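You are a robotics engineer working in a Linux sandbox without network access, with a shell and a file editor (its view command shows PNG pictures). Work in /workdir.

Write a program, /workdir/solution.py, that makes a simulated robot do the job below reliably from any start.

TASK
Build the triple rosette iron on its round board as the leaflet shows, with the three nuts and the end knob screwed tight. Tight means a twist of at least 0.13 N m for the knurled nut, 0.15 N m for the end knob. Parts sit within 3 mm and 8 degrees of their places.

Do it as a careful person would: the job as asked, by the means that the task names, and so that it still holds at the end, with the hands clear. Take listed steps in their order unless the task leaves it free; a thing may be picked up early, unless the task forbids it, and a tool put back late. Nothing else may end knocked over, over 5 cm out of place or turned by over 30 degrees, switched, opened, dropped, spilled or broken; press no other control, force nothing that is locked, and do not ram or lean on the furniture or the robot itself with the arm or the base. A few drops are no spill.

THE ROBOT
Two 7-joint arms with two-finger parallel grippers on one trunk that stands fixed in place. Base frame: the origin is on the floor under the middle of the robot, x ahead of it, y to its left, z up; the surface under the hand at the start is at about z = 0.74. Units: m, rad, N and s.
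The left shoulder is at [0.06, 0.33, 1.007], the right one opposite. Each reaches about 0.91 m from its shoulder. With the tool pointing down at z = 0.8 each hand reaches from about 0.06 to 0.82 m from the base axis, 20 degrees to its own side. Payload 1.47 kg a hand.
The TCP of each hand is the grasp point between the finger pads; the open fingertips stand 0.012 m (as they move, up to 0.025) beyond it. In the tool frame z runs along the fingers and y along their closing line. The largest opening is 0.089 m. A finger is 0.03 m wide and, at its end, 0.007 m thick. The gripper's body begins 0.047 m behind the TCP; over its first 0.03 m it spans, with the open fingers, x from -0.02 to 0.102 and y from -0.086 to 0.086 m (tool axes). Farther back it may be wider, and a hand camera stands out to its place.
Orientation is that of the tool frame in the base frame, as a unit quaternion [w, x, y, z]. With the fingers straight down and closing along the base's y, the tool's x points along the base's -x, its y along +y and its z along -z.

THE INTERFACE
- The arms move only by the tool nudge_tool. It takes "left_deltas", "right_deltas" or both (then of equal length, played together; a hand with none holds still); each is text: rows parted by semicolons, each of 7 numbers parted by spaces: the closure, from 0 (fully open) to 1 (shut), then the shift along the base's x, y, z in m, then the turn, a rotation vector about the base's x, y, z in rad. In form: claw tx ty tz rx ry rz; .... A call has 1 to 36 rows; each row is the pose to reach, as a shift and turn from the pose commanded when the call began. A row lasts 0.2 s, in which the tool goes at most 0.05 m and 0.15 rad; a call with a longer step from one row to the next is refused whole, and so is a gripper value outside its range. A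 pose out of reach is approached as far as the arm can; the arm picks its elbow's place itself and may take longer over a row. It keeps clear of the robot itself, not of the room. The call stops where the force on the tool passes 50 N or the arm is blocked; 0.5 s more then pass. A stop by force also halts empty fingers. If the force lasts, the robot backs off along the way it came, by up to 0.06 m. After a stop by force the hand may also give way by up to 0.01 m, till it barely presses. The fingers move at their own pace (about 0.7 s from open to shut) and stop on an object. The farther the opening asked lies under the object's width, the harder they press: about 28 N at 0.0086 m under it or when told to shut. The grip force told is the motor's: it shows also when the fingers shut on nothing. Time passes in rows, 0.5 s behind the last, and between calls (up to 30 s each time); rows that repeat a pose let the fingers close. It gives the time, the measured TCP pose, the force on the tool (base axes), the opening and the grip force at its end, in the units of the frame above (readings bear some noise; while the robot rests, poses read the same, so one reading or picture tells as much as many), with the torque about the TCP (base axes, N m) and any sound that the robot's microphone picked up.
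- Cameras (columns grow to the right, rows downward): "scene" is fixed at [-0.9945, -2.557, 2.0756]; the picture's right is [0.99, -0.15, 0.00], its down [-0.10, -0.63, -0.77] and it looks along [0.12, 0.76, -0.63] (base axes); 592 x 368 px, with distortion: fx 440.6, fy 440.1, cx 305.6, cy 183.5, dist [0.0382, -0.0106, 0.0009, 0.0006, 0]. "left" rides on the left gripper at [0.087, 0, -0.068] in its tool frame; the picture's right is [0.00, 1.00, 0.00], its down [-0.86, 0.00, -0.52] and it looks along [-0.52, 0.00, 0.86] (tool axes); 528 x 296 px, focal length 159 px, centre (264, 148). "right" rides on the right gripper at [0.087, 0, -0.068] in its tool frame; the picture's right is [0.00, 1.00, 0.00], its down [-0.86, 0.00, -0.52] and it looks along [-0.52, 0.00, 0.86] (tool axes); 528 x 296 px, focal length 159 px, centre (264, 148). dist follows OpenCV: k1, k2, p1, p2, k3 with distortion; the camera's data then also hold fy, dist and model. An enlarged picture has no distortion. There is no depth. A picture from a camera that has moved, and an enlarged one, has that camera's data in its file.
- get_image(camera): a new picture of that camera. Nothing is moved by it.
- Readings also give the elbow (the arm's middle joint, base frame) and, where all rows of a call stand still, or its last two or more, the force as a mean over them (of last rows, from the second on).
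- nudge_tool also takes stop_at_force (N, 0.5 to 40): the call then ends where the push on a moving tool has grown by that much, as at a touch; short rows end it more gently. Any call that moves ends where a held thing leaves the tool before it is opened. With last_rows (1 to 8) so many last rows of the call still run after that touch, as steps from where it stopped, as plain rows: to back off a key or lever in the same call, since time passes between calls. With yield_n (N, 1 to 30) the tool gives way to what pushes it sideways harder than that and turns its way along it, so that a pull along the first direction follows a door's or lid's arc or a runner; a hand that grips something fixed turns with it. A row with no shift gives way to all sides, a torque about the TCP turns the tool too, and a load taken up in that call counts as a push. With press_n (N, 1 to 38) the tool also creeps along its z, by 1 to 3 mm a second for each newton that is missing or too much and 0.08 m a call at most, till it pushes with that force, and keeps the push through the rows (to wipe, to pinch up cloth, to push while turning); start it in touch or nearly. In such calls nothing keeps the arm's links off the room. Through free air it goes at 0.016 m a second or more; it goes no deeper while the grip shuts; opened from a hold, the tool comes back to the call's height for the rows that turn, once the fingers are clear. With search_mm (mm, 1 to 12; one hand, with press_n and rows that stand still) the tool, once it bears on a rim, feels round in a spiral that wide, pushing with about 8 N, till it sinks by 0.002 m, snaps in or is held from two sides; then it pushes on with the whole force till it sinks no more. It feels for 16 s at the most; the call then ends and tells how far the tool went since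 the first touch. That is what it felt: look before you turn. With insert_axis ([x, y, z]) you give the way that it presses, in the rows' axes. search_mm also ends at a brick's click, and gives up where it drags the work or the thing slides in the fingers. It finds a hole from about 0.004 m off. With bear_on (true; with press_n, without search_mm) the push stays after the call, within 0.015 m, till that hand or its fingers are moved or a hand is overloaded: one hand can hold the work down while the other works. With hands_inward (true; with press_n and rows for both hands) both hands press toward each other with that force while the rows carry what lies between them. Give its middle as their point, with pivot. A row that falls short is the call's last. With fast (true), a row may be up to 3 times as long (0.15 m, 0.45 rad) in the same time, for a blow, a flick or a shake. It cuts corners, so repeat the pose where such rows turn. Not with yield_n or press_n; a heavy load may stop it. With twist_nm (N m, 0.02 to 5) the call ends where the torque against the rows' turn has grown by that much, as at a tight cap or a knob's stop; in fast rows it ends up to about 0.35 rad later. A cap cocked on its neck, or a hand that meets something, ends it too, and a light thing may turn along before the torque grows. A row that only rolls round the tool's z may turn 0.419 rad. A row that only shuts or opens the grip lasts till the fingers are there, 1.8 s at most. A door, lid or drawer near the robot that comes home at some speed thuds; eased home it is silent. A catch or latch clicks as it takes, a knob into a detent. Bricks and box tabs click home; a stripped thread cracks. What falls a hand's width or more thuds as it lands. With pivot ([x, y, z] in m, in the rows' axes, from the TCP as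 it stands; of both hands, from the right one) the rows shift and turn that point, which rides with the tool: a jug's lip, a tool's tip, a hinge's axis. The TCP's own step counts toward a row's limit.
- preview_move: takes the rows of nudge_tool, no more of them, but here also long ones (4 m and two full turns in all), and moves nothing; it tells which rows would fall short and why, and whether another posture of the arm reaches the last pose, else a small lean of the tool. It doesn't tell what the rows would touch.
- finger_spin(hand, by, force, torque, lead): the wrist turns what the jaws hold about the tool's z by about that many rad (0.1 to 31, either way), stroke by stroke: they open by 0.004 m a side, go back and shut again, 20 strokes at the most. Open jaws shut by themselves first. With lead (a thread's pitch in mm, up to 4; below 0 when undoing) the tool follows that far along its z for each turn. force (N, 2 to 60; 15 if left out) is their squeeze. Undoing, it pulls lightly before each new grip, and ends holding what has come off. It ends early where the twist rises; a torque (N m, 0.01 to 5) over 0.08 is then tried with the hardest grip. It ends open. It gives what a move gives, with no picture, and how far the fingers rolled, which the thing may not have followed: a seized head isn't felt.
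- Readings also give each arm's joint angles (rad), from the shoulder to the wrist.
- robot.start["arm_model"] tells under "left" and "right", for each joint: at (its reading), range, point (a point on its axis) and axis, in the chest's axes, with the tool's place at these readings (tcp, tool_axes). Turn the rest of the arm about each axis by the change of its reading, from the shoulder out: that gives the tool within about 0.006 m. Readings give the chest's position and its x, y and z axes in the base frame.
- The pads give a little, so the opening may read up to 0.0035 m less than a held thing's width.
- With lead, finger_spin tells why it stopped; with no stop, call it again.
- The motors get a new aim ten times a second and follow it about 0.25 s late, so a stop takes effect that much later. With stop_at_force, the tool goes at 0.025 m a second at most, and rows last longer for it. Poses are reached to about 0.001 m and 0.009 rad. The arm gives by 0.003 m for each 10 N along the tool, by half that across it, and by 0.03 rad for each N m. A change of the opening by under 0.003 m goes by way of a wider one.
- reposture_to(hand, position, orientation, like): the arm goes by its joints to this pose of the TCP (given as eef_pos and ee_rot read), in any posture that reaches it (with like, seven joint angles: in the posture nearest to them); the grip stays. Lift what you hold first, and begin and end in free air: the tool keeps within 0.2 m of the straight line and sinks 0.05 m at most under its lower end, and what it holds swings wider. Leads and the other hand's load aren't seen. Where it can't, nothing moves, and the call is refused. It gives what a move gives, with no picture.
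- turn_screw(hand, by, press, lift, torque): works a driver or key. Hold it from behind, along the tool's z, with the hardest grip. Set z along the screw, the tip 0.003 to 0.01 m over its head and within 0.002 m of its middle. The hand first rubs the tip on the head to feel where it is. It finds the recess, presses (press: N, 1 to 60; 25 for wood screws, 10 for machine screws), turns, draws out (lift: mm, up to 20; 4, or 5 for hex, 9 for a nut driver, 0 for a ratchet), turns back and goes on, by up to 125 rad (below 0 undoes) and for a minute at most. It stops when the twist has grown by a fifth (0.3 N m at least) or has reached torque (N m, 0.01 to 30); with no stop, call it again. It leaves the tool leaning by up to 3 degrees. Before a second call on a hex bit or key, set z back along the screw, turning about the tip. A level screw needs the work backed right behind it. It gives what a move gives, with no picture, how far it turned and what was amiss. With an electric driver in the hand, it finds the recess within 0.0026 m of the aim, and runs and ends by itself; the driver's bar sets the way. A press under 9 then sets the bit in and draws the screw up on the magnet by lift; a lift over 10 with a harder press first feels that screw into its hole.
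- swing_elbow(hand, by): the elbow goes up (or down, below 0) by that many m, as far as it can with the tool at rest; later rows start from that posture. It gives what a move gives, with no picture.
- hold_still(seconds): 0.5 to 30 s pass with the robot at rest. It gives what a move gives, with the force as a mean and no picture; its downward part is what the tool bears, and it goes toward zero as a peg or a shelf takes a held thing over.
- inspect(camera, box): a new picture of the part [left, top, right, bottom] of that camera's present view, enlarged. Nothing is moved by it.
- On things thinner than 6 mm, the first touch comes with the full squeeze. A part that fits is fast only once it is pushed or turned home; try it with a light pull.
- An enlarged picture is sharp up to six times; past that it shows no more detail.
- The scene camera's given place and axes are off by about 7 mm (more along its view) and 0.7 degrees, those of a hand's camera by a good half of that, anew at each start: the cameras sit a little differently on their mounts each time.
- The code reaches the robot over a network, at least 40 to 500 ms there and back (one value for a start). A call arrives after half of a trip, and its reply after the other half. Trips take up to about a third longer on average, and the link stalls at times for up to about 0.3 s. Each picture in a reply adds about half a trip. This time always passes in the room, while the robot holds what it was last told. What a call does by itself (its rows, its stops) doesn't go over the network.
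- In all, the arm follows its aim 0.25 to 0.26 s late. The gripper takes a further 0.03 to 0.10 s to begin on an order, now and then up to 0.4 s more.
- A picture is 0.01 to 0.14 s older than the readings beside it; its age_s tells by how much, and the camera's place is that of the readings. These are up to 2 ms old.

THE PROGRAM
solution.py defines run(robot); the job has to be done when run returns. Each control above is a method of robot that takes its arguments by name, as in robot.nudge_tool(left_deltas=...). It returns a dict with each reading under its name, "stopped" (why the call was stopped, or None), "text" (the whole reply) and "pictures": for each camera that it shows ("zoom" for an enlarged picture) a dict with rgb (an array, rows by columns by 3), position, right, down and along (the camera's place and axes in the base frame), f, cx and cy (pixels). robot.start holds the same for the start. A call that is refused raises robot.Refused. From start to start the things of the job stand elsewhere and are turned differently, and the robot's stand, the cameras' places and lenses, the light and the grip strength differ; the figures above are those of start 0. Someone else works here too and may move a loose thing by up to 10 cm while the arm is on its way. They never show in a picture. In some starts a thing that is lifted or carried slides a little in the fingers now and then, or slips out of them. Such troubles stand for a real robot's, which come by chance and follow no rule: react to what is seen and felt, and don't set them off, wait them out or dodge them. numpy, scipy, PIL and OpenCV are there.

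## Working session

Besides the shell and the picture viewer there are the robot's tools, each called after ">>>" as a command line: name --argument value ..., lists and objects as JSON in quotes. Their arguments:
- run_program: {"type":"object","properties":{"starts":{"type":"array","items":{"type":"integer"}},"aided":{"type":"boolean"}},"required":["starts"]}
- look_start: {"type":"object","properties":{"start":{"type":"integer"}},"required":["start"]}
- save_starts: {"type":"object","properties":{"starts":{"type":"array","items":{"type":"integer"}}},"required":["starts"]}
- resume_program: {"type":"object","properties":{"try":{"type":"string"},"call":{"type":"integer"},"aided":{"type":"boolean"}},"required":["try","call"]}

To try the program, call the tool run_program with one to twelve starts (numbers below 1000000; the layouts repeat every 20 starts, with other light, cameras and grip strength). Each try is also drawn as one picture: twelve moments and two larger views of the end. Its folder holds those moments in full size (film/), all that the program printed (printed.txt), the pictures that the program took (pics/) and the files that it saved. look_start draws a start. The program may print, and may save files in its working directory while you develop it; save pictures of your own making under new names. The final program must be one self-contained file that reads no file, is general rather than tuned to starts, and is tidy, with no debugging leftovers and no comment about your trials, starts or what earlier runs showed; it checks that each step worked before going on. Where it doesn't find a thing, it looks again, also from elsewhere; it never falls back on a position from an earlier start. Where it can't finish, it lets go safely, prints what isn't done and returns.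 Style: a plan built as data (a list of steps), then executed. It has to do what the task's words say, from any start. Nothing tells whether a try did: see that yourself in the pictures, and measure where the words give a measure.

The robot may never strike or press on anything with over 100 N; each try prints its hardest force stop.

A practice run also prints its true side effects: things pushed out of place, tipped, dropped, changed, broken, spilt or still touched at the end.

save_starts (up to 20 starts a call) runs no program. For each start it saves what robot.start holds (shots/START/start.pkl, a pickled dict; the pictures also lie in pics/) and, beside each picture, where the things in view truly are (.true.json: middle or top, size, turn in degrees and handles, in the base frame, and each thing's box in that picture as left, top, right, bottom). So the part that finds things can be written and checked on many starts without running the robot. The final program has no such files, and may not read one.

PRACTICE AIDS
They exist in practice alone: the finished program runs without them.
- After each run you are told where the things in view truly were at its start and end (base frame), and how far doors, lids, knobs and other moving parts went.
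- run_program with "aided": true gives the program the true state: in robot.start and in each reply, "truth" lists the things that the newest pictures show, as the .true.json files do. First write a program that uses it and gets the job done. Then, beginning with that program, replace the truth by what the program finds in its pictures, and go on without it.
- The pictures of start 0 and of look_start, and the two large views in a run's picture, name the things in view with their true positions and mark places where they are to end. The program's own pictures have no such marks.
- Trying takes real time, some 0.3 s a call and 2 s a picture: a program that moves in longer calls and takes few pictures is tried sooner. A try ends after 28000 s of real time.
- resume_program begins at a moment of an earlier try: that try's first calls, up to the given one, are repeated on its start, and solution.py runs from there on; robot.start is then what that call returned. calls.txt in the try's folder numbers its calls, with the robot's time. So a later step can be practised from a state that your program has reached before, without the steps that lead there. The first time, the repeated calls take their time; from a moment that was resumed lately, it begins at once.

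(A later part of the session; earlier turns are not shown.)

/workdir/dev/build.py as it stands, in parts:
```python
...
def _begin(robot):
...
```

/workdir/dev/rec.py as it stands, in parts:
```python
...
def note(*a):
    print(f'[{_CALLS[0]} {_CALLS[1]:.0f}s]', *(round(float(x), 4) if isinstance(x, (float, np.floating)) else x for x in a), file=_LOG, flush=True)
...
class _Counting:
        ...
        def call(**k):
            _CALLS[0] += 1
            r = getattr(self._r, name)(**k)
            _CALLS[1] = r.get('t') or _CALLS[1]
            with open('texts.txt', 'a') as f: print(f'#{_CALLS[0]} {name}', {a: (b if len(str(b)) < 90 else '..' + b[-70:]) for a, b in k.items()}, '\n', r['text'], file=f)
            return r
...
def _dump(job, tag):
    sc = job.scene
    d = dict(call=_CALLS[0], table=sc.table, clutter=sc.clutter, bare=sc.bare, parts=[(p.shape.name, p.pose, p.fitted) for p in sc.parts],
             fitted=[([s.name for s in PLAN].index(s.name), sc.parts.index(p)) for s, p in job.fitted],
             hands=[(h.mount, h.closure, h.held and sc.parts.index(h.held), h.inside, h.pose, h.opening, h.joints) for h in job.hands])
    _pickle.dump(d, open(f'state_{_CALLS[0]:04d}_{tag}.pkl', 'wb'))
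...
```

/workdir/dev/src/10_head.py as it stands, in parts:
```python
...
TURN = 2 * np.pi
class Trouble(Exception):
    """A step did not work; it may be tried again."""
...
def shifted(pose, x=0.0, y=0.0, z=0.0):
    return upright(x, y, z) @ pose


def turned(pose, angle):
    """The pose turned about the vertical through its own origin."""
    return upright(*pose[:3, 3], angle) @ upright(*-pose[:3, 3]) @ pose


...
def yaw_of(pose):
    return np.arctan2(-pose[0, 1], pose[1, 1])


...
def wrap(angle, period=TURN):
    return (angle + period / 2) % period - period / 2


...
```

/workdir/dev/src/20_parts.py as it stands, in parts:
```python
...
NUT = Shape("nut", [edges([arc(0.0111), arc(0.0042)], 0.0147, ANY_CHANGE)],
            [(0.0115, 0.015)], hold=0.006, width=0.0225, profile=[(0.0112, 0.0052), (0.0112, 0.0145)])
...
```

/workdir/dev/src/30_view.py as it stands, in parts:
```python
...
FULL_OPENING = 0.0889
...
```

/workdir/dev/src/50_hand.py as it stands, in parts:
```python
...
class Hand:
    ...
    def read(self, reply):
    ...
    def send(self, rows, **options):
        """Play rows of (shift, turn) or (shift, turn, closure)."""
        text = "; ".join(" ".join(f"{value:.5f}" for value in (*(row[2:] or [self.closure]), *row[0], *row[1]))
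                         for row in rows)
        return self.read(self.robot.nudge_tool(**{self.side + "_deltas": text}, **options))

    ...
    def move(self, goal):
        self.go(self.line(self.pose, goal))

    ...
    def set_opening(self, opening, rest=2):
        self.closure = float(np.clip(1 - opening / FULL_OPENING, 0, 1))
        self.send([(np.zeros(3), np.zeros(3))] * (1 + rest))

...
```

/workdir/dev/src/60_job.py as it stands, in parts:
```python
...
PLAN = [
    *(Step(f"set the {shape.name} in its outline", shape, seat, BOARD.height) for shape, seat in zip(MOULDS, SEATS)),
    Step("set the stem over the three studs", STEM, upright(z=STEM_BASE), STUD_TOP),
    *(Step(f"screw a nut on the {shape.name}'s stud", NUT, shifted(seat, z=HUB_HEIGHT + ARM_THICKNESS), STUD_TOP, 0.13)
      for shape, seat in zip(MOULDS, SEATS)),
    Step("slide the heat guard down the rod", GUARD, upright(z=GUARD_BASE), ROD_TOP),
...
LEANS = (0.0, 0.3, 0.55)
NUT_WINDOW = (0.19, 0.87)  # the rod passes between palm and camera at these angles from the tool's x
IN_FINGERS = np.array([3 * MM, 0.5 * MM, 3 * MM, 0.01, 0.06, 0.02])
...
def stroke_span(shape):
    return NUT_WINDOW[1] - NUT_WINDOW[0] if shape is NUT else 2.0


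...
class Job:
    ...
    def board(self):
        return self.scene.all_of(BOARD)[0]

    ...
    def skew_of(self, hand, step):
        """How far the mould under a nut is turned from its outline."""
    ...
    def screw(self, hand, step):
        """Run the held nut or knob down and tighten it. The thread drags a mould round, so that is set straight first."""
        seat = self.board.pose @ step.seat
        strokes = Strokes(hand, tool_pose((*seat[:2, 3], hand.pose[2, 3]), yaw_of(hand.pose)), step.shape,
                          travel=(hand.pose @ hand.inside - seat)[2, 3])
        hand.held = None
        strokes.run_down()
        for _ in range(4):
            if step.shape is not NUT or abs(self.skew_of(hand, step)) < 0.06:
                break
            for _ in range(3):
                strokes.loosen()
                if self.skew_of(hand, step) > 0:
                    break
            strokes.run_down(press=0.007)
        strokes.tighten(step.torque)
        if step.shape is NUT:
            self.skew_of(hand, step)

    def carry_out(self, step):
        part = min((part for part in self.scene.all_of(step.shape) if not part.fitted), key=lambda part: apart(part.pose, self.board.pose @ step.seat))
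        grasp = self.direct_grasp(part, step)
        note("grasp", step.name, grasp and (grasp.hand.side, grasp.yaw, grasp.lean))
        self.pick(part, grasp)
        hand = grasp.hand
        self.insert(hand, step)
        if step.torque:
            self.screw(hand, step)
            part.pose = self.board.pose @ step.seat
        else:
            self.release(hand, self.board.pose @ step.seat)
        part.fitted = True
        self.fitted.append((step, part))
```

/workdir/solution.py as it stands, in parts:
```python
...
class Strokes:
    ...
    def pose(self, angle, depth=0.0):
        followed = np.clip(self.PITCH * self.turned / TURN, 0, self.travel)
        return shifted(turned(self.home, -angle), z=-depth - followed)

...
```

View /workdir/runs/018_start4/film.png

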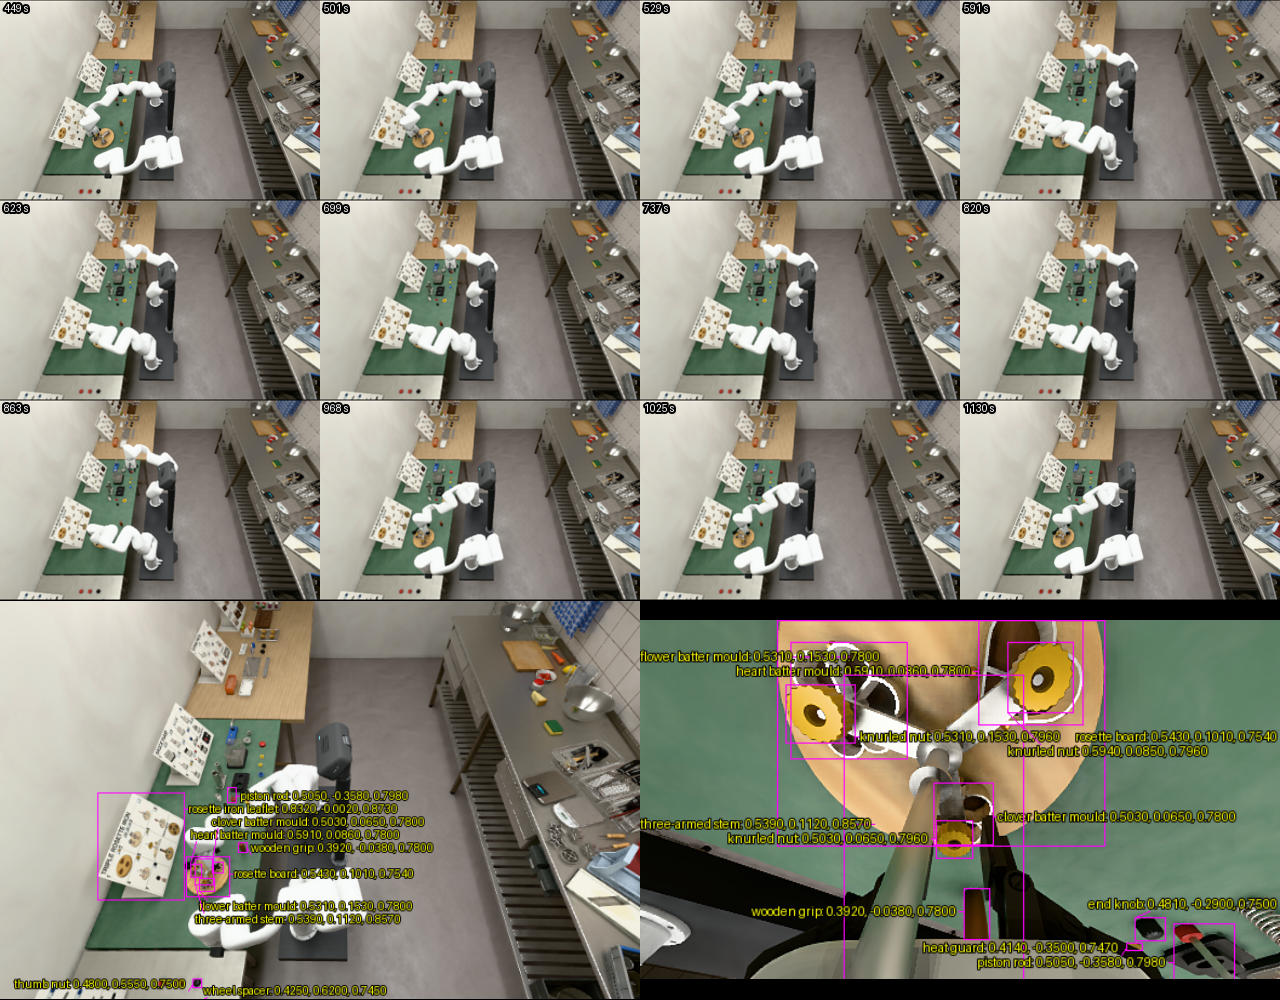

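```bash
cd /workdir/dev
cat > src/55_strokes.py <<'E'

class Strokes:
    """Turns a nut or knob as fingers do: shut, turn, open, turn back. `home` is where a tightening stroke begins."""

    PITCH = 0.001

    def __init__(self, hand, home, shape, travel):
        self.hand, self.home, self.travel = hand, home, travel
        self.span, self.opening = stroke_span(shape), shape.width + 0.009
        self.apart = 1 - self.opening / FULL_OPENING
        self.turned = 0.0

    def go_to(self, angle):
        """Bring the open fingers to this angle of the stroke, as far down as the thread has led."""
        followed = np.clip(self.PITCH * self.turned / TURN, 0, self.travel)
        self.hand.move(shifted(turned(self.home, -angle), z=-followed))

    @staticmethod
    def sweep(start, end, pace, depth, closure):
        """Stations (angle, depth, closure) of one sweep of the wrist; the last one is at rest."""
        angles = np.linspace(start, end, int(np.ceil(abs(end - start) / pace)) + 1)
        return [(angle, depth, closure) for angle in (*angles[1:], end)]

    def play(self, stations, **options):
        """Go through the stations and end with open fingers; tells whether the twist ended the call."""
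        hand = self.hand
        stopped = hand.send([((0, 0, -depth), (0, 0, -angle), closure) for angle, depth, closure in stations], **options)["stopped"]
        note("play", len(stations), options, round(self.turned / TURN, 2), hand.pose[:3, 3], wrap(yaw_of(self.home) - yaw_of(hand.pose)), hand.force, hand.reply[hand.side + "_torque"], hand.opening, (stopped or "")[:18], [(t['yaw'], t['centre'][2]) for t in hand.robot.get_image(camera=hand.side)['truth'] if t['name'][:5] in ('knurl', 'end k') and np.hypot(*(t['centre'][:2] - hand.pose[:2, 3])) < 0.01] if 'truth' in hand.reply else '')
        hand.closure = self.apart
        if stopped:
            hand.set_opening(self.opening, rest=1)
        return bool(stopped)

    def run_down(self):
        """Quick strokes, until about one turn is left."""
        forth = [(0, 0, 1), *self.sweep(0, self.span, 0.41, 0, 1), (self.span, 0, self.apart)]
        back = self.sweep(self.span, 0, 0.41, 0, self.apart)
        while (left := int((TURN * (self.travel / self.PITCH - 1.2) - self.turned) / self.span)) > 0:
            count = min(left, (36 + len(back)) // len(forth + back))
            if self.turned:
                self.go_to(0)
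            if self.play((forth + back) * (count - 1) + forth, twist_nm=0.13):
                left = 0
                break
            self.turned += count * self.span

    def turn_lightly(self, angle):
        """Turn by this angle, either way, without bearing down."""
        self.go_to(max(0, -angle))
        self.play([(0, 0, 1), *self.sweep(0, angle, 0.1, 0, 1), (angle, 0, self.apart)])

    def turn_bearing(self, twist, depth, pace):
        """One stroke that bears down, aiming `depth` too low; tells whether it met the twist."""
        self.go_to(0)
        met = self.play([(0, 0, 1), (0, depth, 1), (0, depth, 1), *self.sweep(0, self.span, pace, depth, 1),
                         (self.span, 0, 1), (self.span, 0, 1), (self.span, 0, self.apart)], twist_nm=twist)
        self.turned += wrap(yaw_of(self.home) - yaw_of(self.hand.pose))
        return met
E
python - <<'E'
p='src/60_job.py'; s=open(p).read()
s=s.replace("NUT_WINDOW = (0.19, 0.87)","NUT_WINDOW = (0.2, 0.86)")
s=s.replace("if shape is NUT else 2.0","if shape is NUT else 1.6")
a=s.index('        strokes.run_down()'); b=s.index('    def carry_out')
s=s[:a]+'''        strokes.run_down()
        snug = False
        for _ in range(45):
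            skew = self.skew_of(hand, step) - 0.02 if step.shape is NUT else 0
            if snug and abs(skew) < 0.08:
                break
            if snug:
                strokes.turn_lightly(-strokes.span)
                snug = False
            elif abs(skew) > 0.05:
                strokes.turn_lightly(skew - 0.02)
            else:
                snug = strokes.turn_bearing(0.11, 0.007, 0.11)
        else:
            raise Trouble("the thread does not come to an end")
        if not any(strokes.turn_bearing(step.torque + extra, 0.004, strokes.span / 16) for extra in (0.08, 0.08, 0.06, 0.045, 0.03)):
            raise Trouble(f"the {step.shape.name} does not get tight")
        if step.shape is NUT:
            self.skew_of(hand, step)

'''+s[b:]
open(p,'w').write(s)
E
cat > m2.py <<'E'

def run(robot):
    robot, job = _begin(robot)
    hand = job.hands[1]; part = hand.held; step = PLAN[4]
    part.fitted = True
    try:
        job.screw(hand, step); part.pose = job.board.pose @ step.seat; job.fitted.append((step, part))
        _dump(job, 'step4')
        for i, step in list(enumerate(PLAN))[7:]:
            job.carry_out(step)
            _dump(job, f'step{i}')
    except Trouble as t: note('trouble', t)
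E
python build.py m2.py ../runs/009_start4/state_0158_step4.pkl
```

```text
resume at call 158
```

>>> resume_program --try "009_start4" --call 158 --aided true

```text
start 4: the program ran to its end; ended at 541 s after 106 calls; force stops 0; side effects: none; picture: runs/019_start4/film.png
truly, at the start (base frame, m): rosette board middle [0.545, 0.104, 0.754], turned -97.0 degrees; heart batter mould middle [0.7, 0.344, 0.759], turned -38.0 degrees; flower batter mould middle [0.435, 0.32, 0.759], turned 28.0 degrees; clover batter mould middle [0.56, 0.307, 0.759], turned 104.0 degrees; three-armed stem middle [0.623, -0.091, 0.812], turned 24.0 degrees; heat guard middle [0.414, -0.35, 0.747], turned -26.0 degrees; wooden grip middle [0.392, -0.038, 0.78], turned -107.0 degrees; knurled nut middle [0.336, 0.053, 0.747], turned -107.0 degrees; knurled nut middle [0.363, 0.132, 0.747], turned 119.0 degrees; knurled nut middle [0.452, -0.065, 0.747], turned 51.0 degrees; end knob middle [0.481, -0.29, 0.75], turned -166.0 degrees; piston rod middle [0.505, -0.358, 0.798], turned 90.0 degrees; pump spring middle [0.585, -0.36, 0.762], turned 90.0 degrees; pump lid middle [0.485, -0.48, 0.751], turned -90.0 degrees; rosette iron leaflet middle [0.832, -0.002, 0.873], turned -88.0 degrees; pump body middle [0.595, -0.48, 0.806], turned -90.0 degrees
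truly, at the end (base frame, m): rosette board middle [0.545, 0.104, 0.754], turned -97.0 degrees; heart batter mould middle [0.597, 0.097, 0.78], turned -99.0 degrees; flower batter mould middle [0.526, 0.155, 0.78], turned 22.0 degrees; clover batter mould middle [0.512, 0.062, 0.78], turned 82.0 degrees; three-armed stem middle [0.542, 0.116, 0.857], turned 22.0 degrees; heat guard middle [0.547, 0.104, 0.834], turned 71.0 degrees; wooden grip middle [0.392, -0.038, 0.78], turned -107.0 degrees; knurled nut middle [0.336, 0.053, 0.747], turned -107.0 degrees; knurled nut middle [0.363, 0.132, 0.747], turned 119.0 degrees; end knob middle [0.481, -0.29, 0.75], turned -166.0 degrees; piston rod middle [0.505, -0.358, 0.798], turned 90.0 degrees; pump spring middle [0.585, -0.36, 0.762], turned 90.0 degrees; wheel spacer middle [0.425, 0.62, 0.745], turned 134.0 degrees; thumb nut middle [0.48, 0.555, 0.75], turned 90.0 degrees; wheel spacer middle [0.425, 0.68, 0.745], turned 123.0 degrees; docker frame middle [0.55, 0.724, 0.842], turned -90.0 degrees
```

```bash
cd /workdir/runs/019_start4 && cut -c1-200 log.txt | sed "s/{'twist_nm': \([0-9.]\{1,5\}\)[0-9]*}/\1/"
```

```text
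[160 283s] play 29 0.13 0.0 [0.5993 0.0974 0.827 ] 0.6511 [-0.05  0.   -0.02] [-0.01, 0.01, 0.02] 0.0315  [(59.0, 0.802)]
[163 295s] play 29 0.13 0.42 [0.5988 0.0945 0.8259] 0.6672 [ 0.07 -0.1   0.31] [0.0, 0.0, -0.01] 0.0313  [(-92.0, 0.802)]
[166 307s] play 29 0.13 0.84 [0.5988 0.0953 0.8252] 0.661 [-0.12 -0.14 -0.15] [0.01, -0.02, -0.03] 0.0313  [(119.0, 0.801)]
[169 319s] play 29 0.13 1.26 [0.5995 0.0963 0.8264] 0.66 [-0.51 -0.38  0.41] [0.0, 0.0, 0.01] 0.0313  [(-23.0, 0.801)]
[172 331s] play 29 0.13 1.68 [0.5983 0.0961 0.8251] 0.6583 [-0.05  0.28  0.34] [0.03, -0.03, 0.01] 0.0313  [(-166.0, 0.8)]
[175 343s] play 29 0.13 2.1 [0.5991 0.0961 0.824 ] 0.6556 [ 0.1  -0.17  0.23] [-0.01, 0.0, 0.02] 0.0313  [(48.0, 0.8)]
[178 354s] play 29 0.13 2.52 [0.5994 0.095  0.8246] 0.661 [ 0.03  0.4  -0.51] [0.01, 0.0, -0.05] 0.0313  [(-96.0, 0.8)]
[181 366s] play 29 0.13 2.94 [0.598  0.096  0.8245] 0.6672 [ 0.35  0.19 -0.16] [-0.01, 0.0, -0.01] 0.0313  [(119.0, 0.799)]
[184 378s] play 29 0.13 3.36 [0.599  0.0956 0.8233] 0.6556 [ 0.03 -0.04  0.14] [0.0, 0.01, -0.02] 0.0313  [(-23.0, 0.799)]
[187 390s] play 29 0.13 3.78 [0.6    0.0958 0.8221] 0.6583 [-0.44 -0.13  0.48] [0.0, 0.0, 0.0] 0.0313  [(-167.0, 0.798)]
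[190 402s] play 29 0.13 4.2 [0.5982 0.0955 0.8229] 0.6628 [-0.13  0.08  0.16] [-0.01, -0.01, -0.01] 0.0313  [(48.0, 0.798)]
[193 414s] play 29 0.13 4.62 [0.5985 0.0961 0.8228] 0.66 [ 0.17 -0.35 -0.14] [0.02, 0.01, 0.02] 0.0313  [(-96.0, 0.798)]
[196 425s] play 29 0.13 5.04 [0.5997 0.0951 0.8206] 0.6583 [ 0.08 -0.39  0.34] [-0.01, 0.0, 0.02] 0.0313  [(121.0, 0.797)]
[199 435s] play 21 0.13 5.46 [0.5983 0.0961 0.8213] 0.661 [-0.37  0.1  -0.22] [-0.01, 0.01, 0.0] 0.0313  [(11.0, 0.797)]
[200 435s] skew 0 0.4487 -9.4455 [-1.1593  1.3918]
[203 440s] play 6 {} 5.78 [0.5988 0.0954 0.8207] 0.0039 [ 0.16  0.68 -0.16] [-0.02, 0.0, 0.02] 0.0317  [(23.0, 0.797)]
[204 440s] skew 1 0.3928 -4.3096 [-1.5744  1.128 ]
[207 444s] play 5 {} 5.78 [0.5993 0.096  0.8211] -0.002 [ 0.18 -0.09 -0.1 ] [0.0, -0.03, 0.03] 0.032  [(30.0, 0.797)]
[208 444s] skew 2 0.4081 1.2375 [-1.2608  1.714 ]
[211 450s] play 13 0.11 5.78 [0.5995 0.0958 0.8207] 0.661 [0.09 0.36 0.22] [-0.02, 0.03, -0.01] 0.032  [(-10.0, 0.797)]
[212 450s] skew 3 0.432 -0.6058 [-0.3581  1.4671]
[215 457s] play 13 0.11 5.88 [0.5985 0.0957 0.8201] 0.6511 [0.18 0.07 0.33] [-0.03, -0.02, 0.01] 0.0318  [(-49.0, 0.797)]
[216 457s] skew 4 0.4772 -1.0599 [-0.5599  0.6343]
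[219 464s] play 13 0.11 5.99 [0.5985 0.0956 0.8214] 0.6672 [ 0.16 -0.23  0.04] [0.04, -0.02, -0.03] 0.0313  [(-91.0, 0.797)]
[220 464s] skew 5 0.4435 -2.2275 [-1.1275  1.0013]
[223 469s] play 4 {} 6.09 [0.5992 0.0962 0.8209] -0.0 [ 0.08 -0.17  0.22] [0.0, 0.01, -0.02] 0.0313  [(-89.0, 0.797)]
[224 469s] skew 6 0.4334 -1.1555 [-1.1225  1.0043]
[227 474s] play 13 0.11 6.09 [0.5984 0.0946 0.8198] 0.6583 [-0.01  0.42  0.09] [-0.05, 0.0, 0.01] 0.0313  [(-129.0, 0.797)]
[228 474s] skew 7 0.4962 -4.3152 [-0.7006  0.3073]
[231 480s] play 5 {} 6.2 [0.5996 0.0971 0.8208] 0.002 [ 0.11 -0.16  0.25] [-0.02, -0.02, 0.05] 0.0317  [(-122.0, 0.797)]
[232 480s] skew 8 0.3704 -0.731 [0.6684 1.3562]
[235 485s] play 13 0.11 6.2 [0.5989 0.0964 0.8204] 0.6234 [0.3 0.1 0.3] [-0.02, 0.02, -0.03] 0.0219 stopped in row 10  [(-162.0, 0.796)]
[237 486s] skew 9 0.407 -1.0084 [0.3312 0.503 ]
[240 493s] play 23 0.210 6.3 [0.6001 0.096  0.821 ] 0.2135 [-0.7 -0.1  0.4] [0.02, -0.01, -0.02] 0.0223 stopped in row 9 ( [(-174.0, 0.796)]
[242 495s] skew 10 0.3941 -2.1213 [0.7849 0.5884]
[242 495s] grasp slide the heat guard down the rod ('right', np.float64(2.0943951023931953), 0.55)
[246 505s] measure 11 heat guard 0.9949 [ 0.4138 -0.3504  0.7402] -0.0 7.1128
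[248 508s] measure 12 heat guard 0.9908 [ 0.4137 -0.3503  0.7402] -0.0 0.1715
[251 514s] grip 0.0193 20.9 [ 0.5928  0.1608 -0.3092]
[252 514s] measure 13 heat guard 0.9393 [ 0.4142 -0.3498  0.7402] -0.0 0.6649
[254 519s] board 14 0.6133 [0.5461 0.1043 0.7402] -0.146 [0.8711 1.1558]
[255 519s] held 15 0.9022 [ 0.222  -0.0043 -0.3346] [-0.     -0.0062 -0.    ]
[260 534s] insert True [ 0.6603 -0.0899  2.3161] [-0.8 -0.2 -0.1]
[261 535s] grasp slide the wooden grip down the rod ('right', np.float64(3.926990816987241), 0.0)
[264 541s] measure 16 wooden grip 0.6166 [ 0.3919 -0.038   0.7402] -0.0 6.0355
[264 541s] trouble the wooden grip is not where it was
```

```bash
cd /workdir; ls dev dev/src runs; wc -l dev/src/*.py
```

```text
dev:
base.py
build.py
cal4.npy
fit0.py
fit1.py
fit2.py
fit3.py
fit4.py
fit5.py
m0.png
m1.png
m1.py
m2.png
m2.py
m3.png
mont.py
prof.py
rec.py
src
t.png
t1.py
test_detect.py
test_scene.py
tile.py
util.py

dev/src:
10_head.py
20_parts.py
30_view.py
35_track.py
40_scene.py
50_hand.py
55_strokes.py
60_job.py

runs:
002_start1
003_start4
004_start4
005_start4
006_start4
007_start4
008_start1
008_start10
008_start2
009_start4
010_start4
011_start4
012_start4
013_start4
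014_start4
015_start4
016_start4
017_start4
018_start4
019_start4
   95 dev/src/10_head.py
  122 dev/src/20_parts.py
   83 dev/src/30_view.py
  189 dev/src/35_track.py
   88 dev/src/40_scene.py
  148 dev/src/50_hand.py
   58 dev/src/55_strokes.py
  316 dev/src/60_job.py
 1099 total
```

```bash
cd /workdir/dev/src; cat 10_head.py 20_parts.py 30_view.py
```

```text
"""Assemble the triple rosette iron on its round board.

The hand cameras find the parts and are calibrated on the board's outlines. Each
part is measured before it is gripped, in the fingers, and after it is set down.
Lengths are in m, angles in rad; a pose is a 4 x 4 matrix in the base frame.
"""
import functools
import itertools
from collections import namedtuple

import cv2
import numpy as np
from scipy import ndimage
from scipy.spatial.distance import cdist
from scipy.spatial.transform import Rotation

MM = 0.001
TURN = 2 * np.pi


class Trouble(Exception):
    """A step did not work; it may be tried again."""


class Moved(Trouble):
    """A part is no longer where it was seen."""

    def __init__(self, part):
        super().__init__(f"the {part.shape.name} is not where it was")
        self.part = part


# ------------------------------------------------------------------ poses

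def make_pose(position=(0, 0, 0), rotvec=(0, 0, 0)):
    pose = np.eye(4)
    pose[:3, :3] = Rotation.from_rotvec(rotvec).as_matrix()
    pose[:3, 3] = position
    return pose


def upright(x=0.0, y=0.0, z=0.0, yaw=0.0):
    return make_pose((x, y, z), (0, 0, yaw))


def tool_pose(position, yaw, lean=0.0):
    """The fingers point down, leaning toward the camera's side by `lean`."""
    return upright(*position, yaw) @ make_pose(rotvec=(0, np.pi + lean, 0))


def shifted(pose, x=0.0, y=0.0, z=0.0):
    return upright(x, y, z) @ pose


def turned(pose, angle):
    """The pose turned about the vertical through its own origin."""
    return upright(*pose[:3, 3], angle) @ upright(*-pose[:3, 3]) @ pose


def inverse(pose):
    return np.linalg.inv(pose)


def apply(pose, points):
    return np.asarray(points) @ pose[:3, :3].T + pose[:3, 3]


def rotvec_between(start, end):
    return Rotation.from_matrix(end[:3, :3] @ start[:3, :3].T).as_rotvec()


def yaw_of(pose):
    return np.arctan2(-pose[0, 1], pose[1, 1])


def tilt_of(pose):
    return np.arccos(min(1.0, abs(pose[2, 2])))


def wrap(angle, period=TURN):
    return (angle + period / 2) % period - period / 2


def apart(a, b):
    """The level distance between two poses."""
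    return np.linalg.norm(a[:2, 3] - b[:2, 3])


def unit(vectors):
    return vectors / (np.linalg.norm(vectors, axis=-1, keepdims=True) + 1e-12)


def direction(angle):
    return np.stack([np.cos(angle), np.sin(angle)], -1)


# ------------------------------------------------------------------ the parts

BOARD_TOP = 0.021
BOARD_RADIUS = 0.1
SEAT_RADIUS = 0.0542
RIM_HEIGHT = 0.0168
HUB_HEIGHT = 0.024
STUD_HEIGHT = 0.038
ARM_THICKNESS = 0.003
COLLAR_HEIGHT = 0.040
STEM_HEIGHT = 0.144

# An edge is known by the channel (red, green, blue, whiteness) that falls from its inside to its outside.
RED_FALLS, RED_RISES, GREEN_RISES = (1, 0, 0, 0), (-1, 0, 0, 0), (0, -1, 0, 0)
WHITE_FALLS, ANY_CHANGE = (0, 0, 0, 1), (0, 0, 0, 0)


def arc(radius, start=0.0, end=TURN, centre=(0, 0)):
    count = max(12, int(abs(end - start) * radius / (2 * MM)))
    return np.array(centre) + radius * direction(np.linspace(start, end, count + 1))


def stroke(start, end):
    return np.linspace(start, end, int(np.linalg.norm(np.subtract(end, start)) / (2 * MM)) + 2)


def all_round(curves, count, phase=0.0):
    return [curve @ upright(yaw=phase + k * TURN / count)[:2, :2].T for k in range(count) for curve in curves]


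def petals(count, offset, radius):
    """The wall and the spokes of a mould made of round petals."""
    half = np.pi / count
    notch = (offset * np.cos(half) + np.sqrt(radius ** 2 - (offset * np.sin(half)) ** 2)) * direction(half)
    span = 0.88 * np.arctan2(notch[1], notch[0] - offset)
    return (all_round([arc(radius, -span, span, (offset, 0))], count, np.pi / 6),
            all_round([stroke(0.008 * direction(half), 0.92 * notch)], count, np.pi / 6))


def heart():
    """The wall and the spokes of the heart; its point lies toward -x."""
    lobe = arc(0.01493, -0.9, 2.295, (0.0075, 0.0129))
    half = [lobe, stroke(lobe[-1], (-0.0285, 0.0006))]
    spoke = stroke(0.0078 * direction(2.295), 0.018 * direction(2.295))
    return half + [curve[::-1] * (1, -1) for curve in half], [spoke, spoke * (1, -1), stroke((0.008, 0), (0.014, 0))]


def edges(curves, height, look, ridge=0.0):
    """Rows of point, tangent, look and ridge half-width; the inside lies to a curve's left."""
    curves = [curve if curve.shape[1] == 3 else np.column_stack([curve, np.full(len(curve), height)]) for curve in curves]
    starts, ends = np.vstack([curve[:-1] for curve in curves]), np.vstack([curve[1:] for curve in curves])
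    return np.column_stack([(starts + ends) / 2, unit(ends - starts), np.tile((*look, ridge), (len(starts), 1))])


def edges_at(rows, pose):
    return np.column_stack([apply(pose, rows[:, :3]), rows[:, 3:6] @ pose[:3, :3].T, rows[:, 6:]])


class Shape:
    """A kind of part, standing on z = 0 with its axis along z.

    `body` lists the cylinders (radius, top) that it fills, `profile` the circles
    (radius, height) whose hull is its silhouette, `period` the turn after which it
    looks the same (0 if it is round). The fingertips hold it at the height `hold`,
    where it is `width` wide.
    """

    def __init__(self, name, rows, body, period=0.0, hold=0.0, width=0.0, core=0.0, profile=(), silhouette=ANY_CHANGE,
                 least_quality=0.55):
        self.name, self.rows, self.body, self.period = name, np.vstack(rows), body, period
        self.hold, self.width, self.core, self.profile, self.silhouette = hold, width, core, profile, silhouette
        self.least_quality = least_quality
        self.radius = max(radius for radius, _ in body)
        self.height = max(top for _, top in body)

    def edges(self, view, pose):
        """The edges to be expected in this view."""
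        if not self.profile:
            return self.rows
        rings = np.vstack([edges([arc(radius)], height, ANY_CHANGE)[:, :3] for radius, height in self.profile])
        hull = cv2.convexHull(view.project(apply(pose, rings)).astype(np.float32), clockwise=True, returnPoints=False)
        corners = rings[hull.ravel()]
        sides = [stroke(start, end) for start, end in zip(corners, np.roll(corners, -1, 0))]
        return np.vstack([self.rows, edges(sides, 0, self.silhouette)])

    def box(self, pose, margin=0.0):
        """Points that bound the part as it stands, for framing a picture."""
        rim = (self.radius + margin) * direction(np.arange(8) * TURN / 8)
        return apply(pose, [(x, y, z) for x, y in rim for z in (0, self.rows[:, 2].max())])


def mould(name, curves, period):
    wall, spokes = curves
    shape = Shape(name, [edges(wall + spokes, RIM_HEIGHT, WHITE_FALLS, 0.0008)],
                  [(0.03, RIM_HEIGHT), (0.0064, HUB_HEIGHT), (0.003, STUD_HEIGHT)], period, hold=0.026, width=0.006, core=0.0015)
    shape.wall = wall
    return shape


HEART = mould("heart mould", heart(), TURN)
FLOWER = mould("flower mould", petals(6, 0.018, 0.01), TURN / 6)
CLOVER = mould("clover mould", petals(4, 0.01555, 0.0124), TURN / 4)
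MOULDS = [HEART, FLOWER, CLOVER]
SEATS = [upright(yaw=k * TURN / 3) @ upright(SEAT_RADIUS, 0, BOARD_TOP) for k in range(3)]
MARKS = [edges_at(edges(shape.wall, 0, RED_RISES), seat) for shape, seat in zip(MOULDS, SEATS)]
BOARD_EDGE = edges([arc(BOARD_RADIUS - 0.0005)], BOARD_TOP, RED_FALLS)[::2]
BOARD = Shape("board", MARKS, [(BOARD_RADIUS, 0.029)], TURN, core=0.085, least_quality=0.45)

ARM_SIDES = [stroke((0.014, -0.008), (0.058, -0.008)), stroke((0.062, -0.004), (0.062, 0.004)),
             stroke((0.058, 0.008), (0.014, 0.008))]
STEM = Shape("stem", [edges(all_round(ARM_SIDES, 3), ARM_THICKNESS, WHITE_FALLS)],
             [(0.063, 0.01), (0.008, STEM_HEIGHT)], TURN / 3, hold=0.11, width=0.008, core=0.006)
NUT = Shape("nut", [edges([arc(0.0111), arc(0.0042)], 0.0147, ANY_CHANGE)],
            [(0.0115, 0.015)], hold=0.006, width=0.0225, profile=[(0.0112, 0.0052), (0.0112, 0.0145)])
GUARD = Shape("heat guard", [edges([arc(0.0098), arc(0.0058)], 0.014, ANY_CHANGE)],
              [(0.024, 0.003), (0.01, 0.014)], hold=0.005, width=0.02, profile=[(0.0238, 0.0005), (0.0238, 0.0022)])
GRIP = Shape("wooden grip", [edges([arc(0.0115), arc(0.0058)], 0.08, ANY_CHANGE)], [(0.014, 0.08)],
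             hold=0.042, width=0.0275, profile=[(0.0115, 0), (0.0138, 0.04), (0.0115, 0.08)], least_quality=0.7)
KNOB = Shape("end knob", [edges([arc(0.0095)], 0.021, ANY_CHANGE)[:1]], [(0.014, 0.021)], hold=0.004, width=0.027,
             profile=[(0.0134, 0), (0.0134, 0.0158), (0.0095, 0.0208)], silhouette=GREEN_RISES, least_quality=0.8)


# ------------------------------------------------------------------ the gripper

FULL_OPENING = 0.0889
PICTURE_SIZE = np.array([528, 296])
NOMINAL_MOUNT = make_pose((0.087, 0, -0.068), (0, -0.5434, 0)) @ upright(yaw=np.pi / 2)


def fingertip(opening):
    """How far the fingertips stand beyond the TCP; the fingers swing on links."""
    return np.sqrt(0.055 ** 2 - (0.009 - opening / 2) ** 2) - 0.03


def finger_boxes(opening):
    """Boxes (x, y and z ranges in the tool frame) around fingers, links and palm."""
    half, tip = opening / 2, fingertip(opening)
    boxes = [((-0.022, 0.022), (-0.054, 0.054), (-0.078, -0.044)), ((-0.03, 0.03), (-0.054, 0.054), (-0.1, -0.078))]
    for side in (-1, 1):
        boxes += [((-0.016, 0.016), (side * half, side * (half + 0.008)), (tip - 0.02, tip)),
                  ((-0.017, 0.017), (side * half, side * (half + 0.015)), (tip - 0.06, tip - 0.019)),
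                  ((-0.017, 0.017), (side * half, side * (half + 0.026)), (-0.05, tip - 0.039)),
                  ((-0.01, 0.01), (side * 0.03, side * (0.056 + 0.7 * half)), (-0.08, tip - 0.058))]
    return boxes


def filled(boxes, spacing):
    """Points throughout these boxes."""
    return np.array([point for box in boxes for point in itertools.product(
        *(np.linspace(a, b, int(np.ceil(abs(b - a) / step)) + 1) for (a, b), step in zip(box, spacing)))])


@functools.cache
def gripper_points(opening):
    """Points that fill the fingers, the body with its side box, the camera on its boom, and the wrist."""
    body = [((-0.038, 0.038), (-0.052, 0.052), (-0.16, -0.1)), ((-0.058, -0.03), (-0.025, 0.025), (-0.118, -0.08)),
            ((0.075, 0.105), (-0.022, 0.022), (-0.098, -0.064)), ((0.036, 0.075), (-0.007, 0.007), (-0.12, -0.095))]
    wrist = [((-0.05, 0.05), (-0.05, 0.05), (-0.3, -0.16))]
    return np.vstack([filled(finger_boxes(opening) + body, (0.011, 0.011, 0.022)), filled(wrist, (0.034, 0.034, 0.047))])


# ------------------------------------------------------------------ pictures

class View:
    """A hand camera's picture. Its place follows from the tool's pose and the camera's mount."""

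    def __init__(self, picture, hand):
        self.hand, self.tool, self.opening = hand, hand.pose.copy(), hand.opening
        self.rgb = np.asarray(picture["rgb"])
        self.focal, self.centre = picture["f"], np.array([picture["cx"], picture["cy"]])
        smooth = cv2.GaussianBlur(self.rgb.astype(np.float32), (0, 0), 0.7)
        self.channels = np.dstack([smooth, 1.5 * smooth.min(2) - 0.5 * smooth.max(2)])
        red, green, blue = smooth.transpose(2, 0, 1)
        self.bare = (green > 1.07 * red + 1) & (green > 1.03 * blue) & (blue > 0.45 * green)
        self.unhidden = np.ones(self.rgb.shape[:2], np.float32)
        for box in finger_boxes(self.opening):
            corners = self.project(apply(self.tool, list(itertools.product(*box))))
            cv2.fillConvexPoly(self.unhidden, cv2.convexHull(corners.clip(-9999, 9999).astype(np.int32)), 0)
        self.unhidden = cv2.erode(self.unhidden, np.ones((9, 9)), borderValue=0)

    @property
    def camera(self):
        return self.tool @ self.hand.mount

    def project(self, points):
        local = apply(inverse(self.camera), points)
        return self.centre + self.focal * local[..., :2] / np.maximum(local[..., 2:], 0.005)

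    def point_at(self, pixel, height):
        """Where the ray through a pixel meets the level plane at that height."""
        ray = self.camera[:3, :3] @ np.append((np.asarray(pixel) - self.centre) / self.focal, 1)
        return self.camera[:3, 3] + ray * (height - self.camera[2, 3]) / ray[2]

    def pixels_per_metre(self, point):
        return self.focal / max(apply(inverse(self.camera), point)[2], 0.02)

    @staticmethod
    def sample(image, pixels, border=cv2.BORDER_REPLICATE):
        return cv2.remap(image, (pixels - 0.5).astype(np.float32), None, cv2.INTER_LINEAR, borderMode=border)

    def shows(self, pixels):
        """Whether a grid of pixels lies in the picture and clear of the fingers."""
        return self.sample(self.unhidden, pixels, cv2.BORDER_CONSTANT) > 0.99
```

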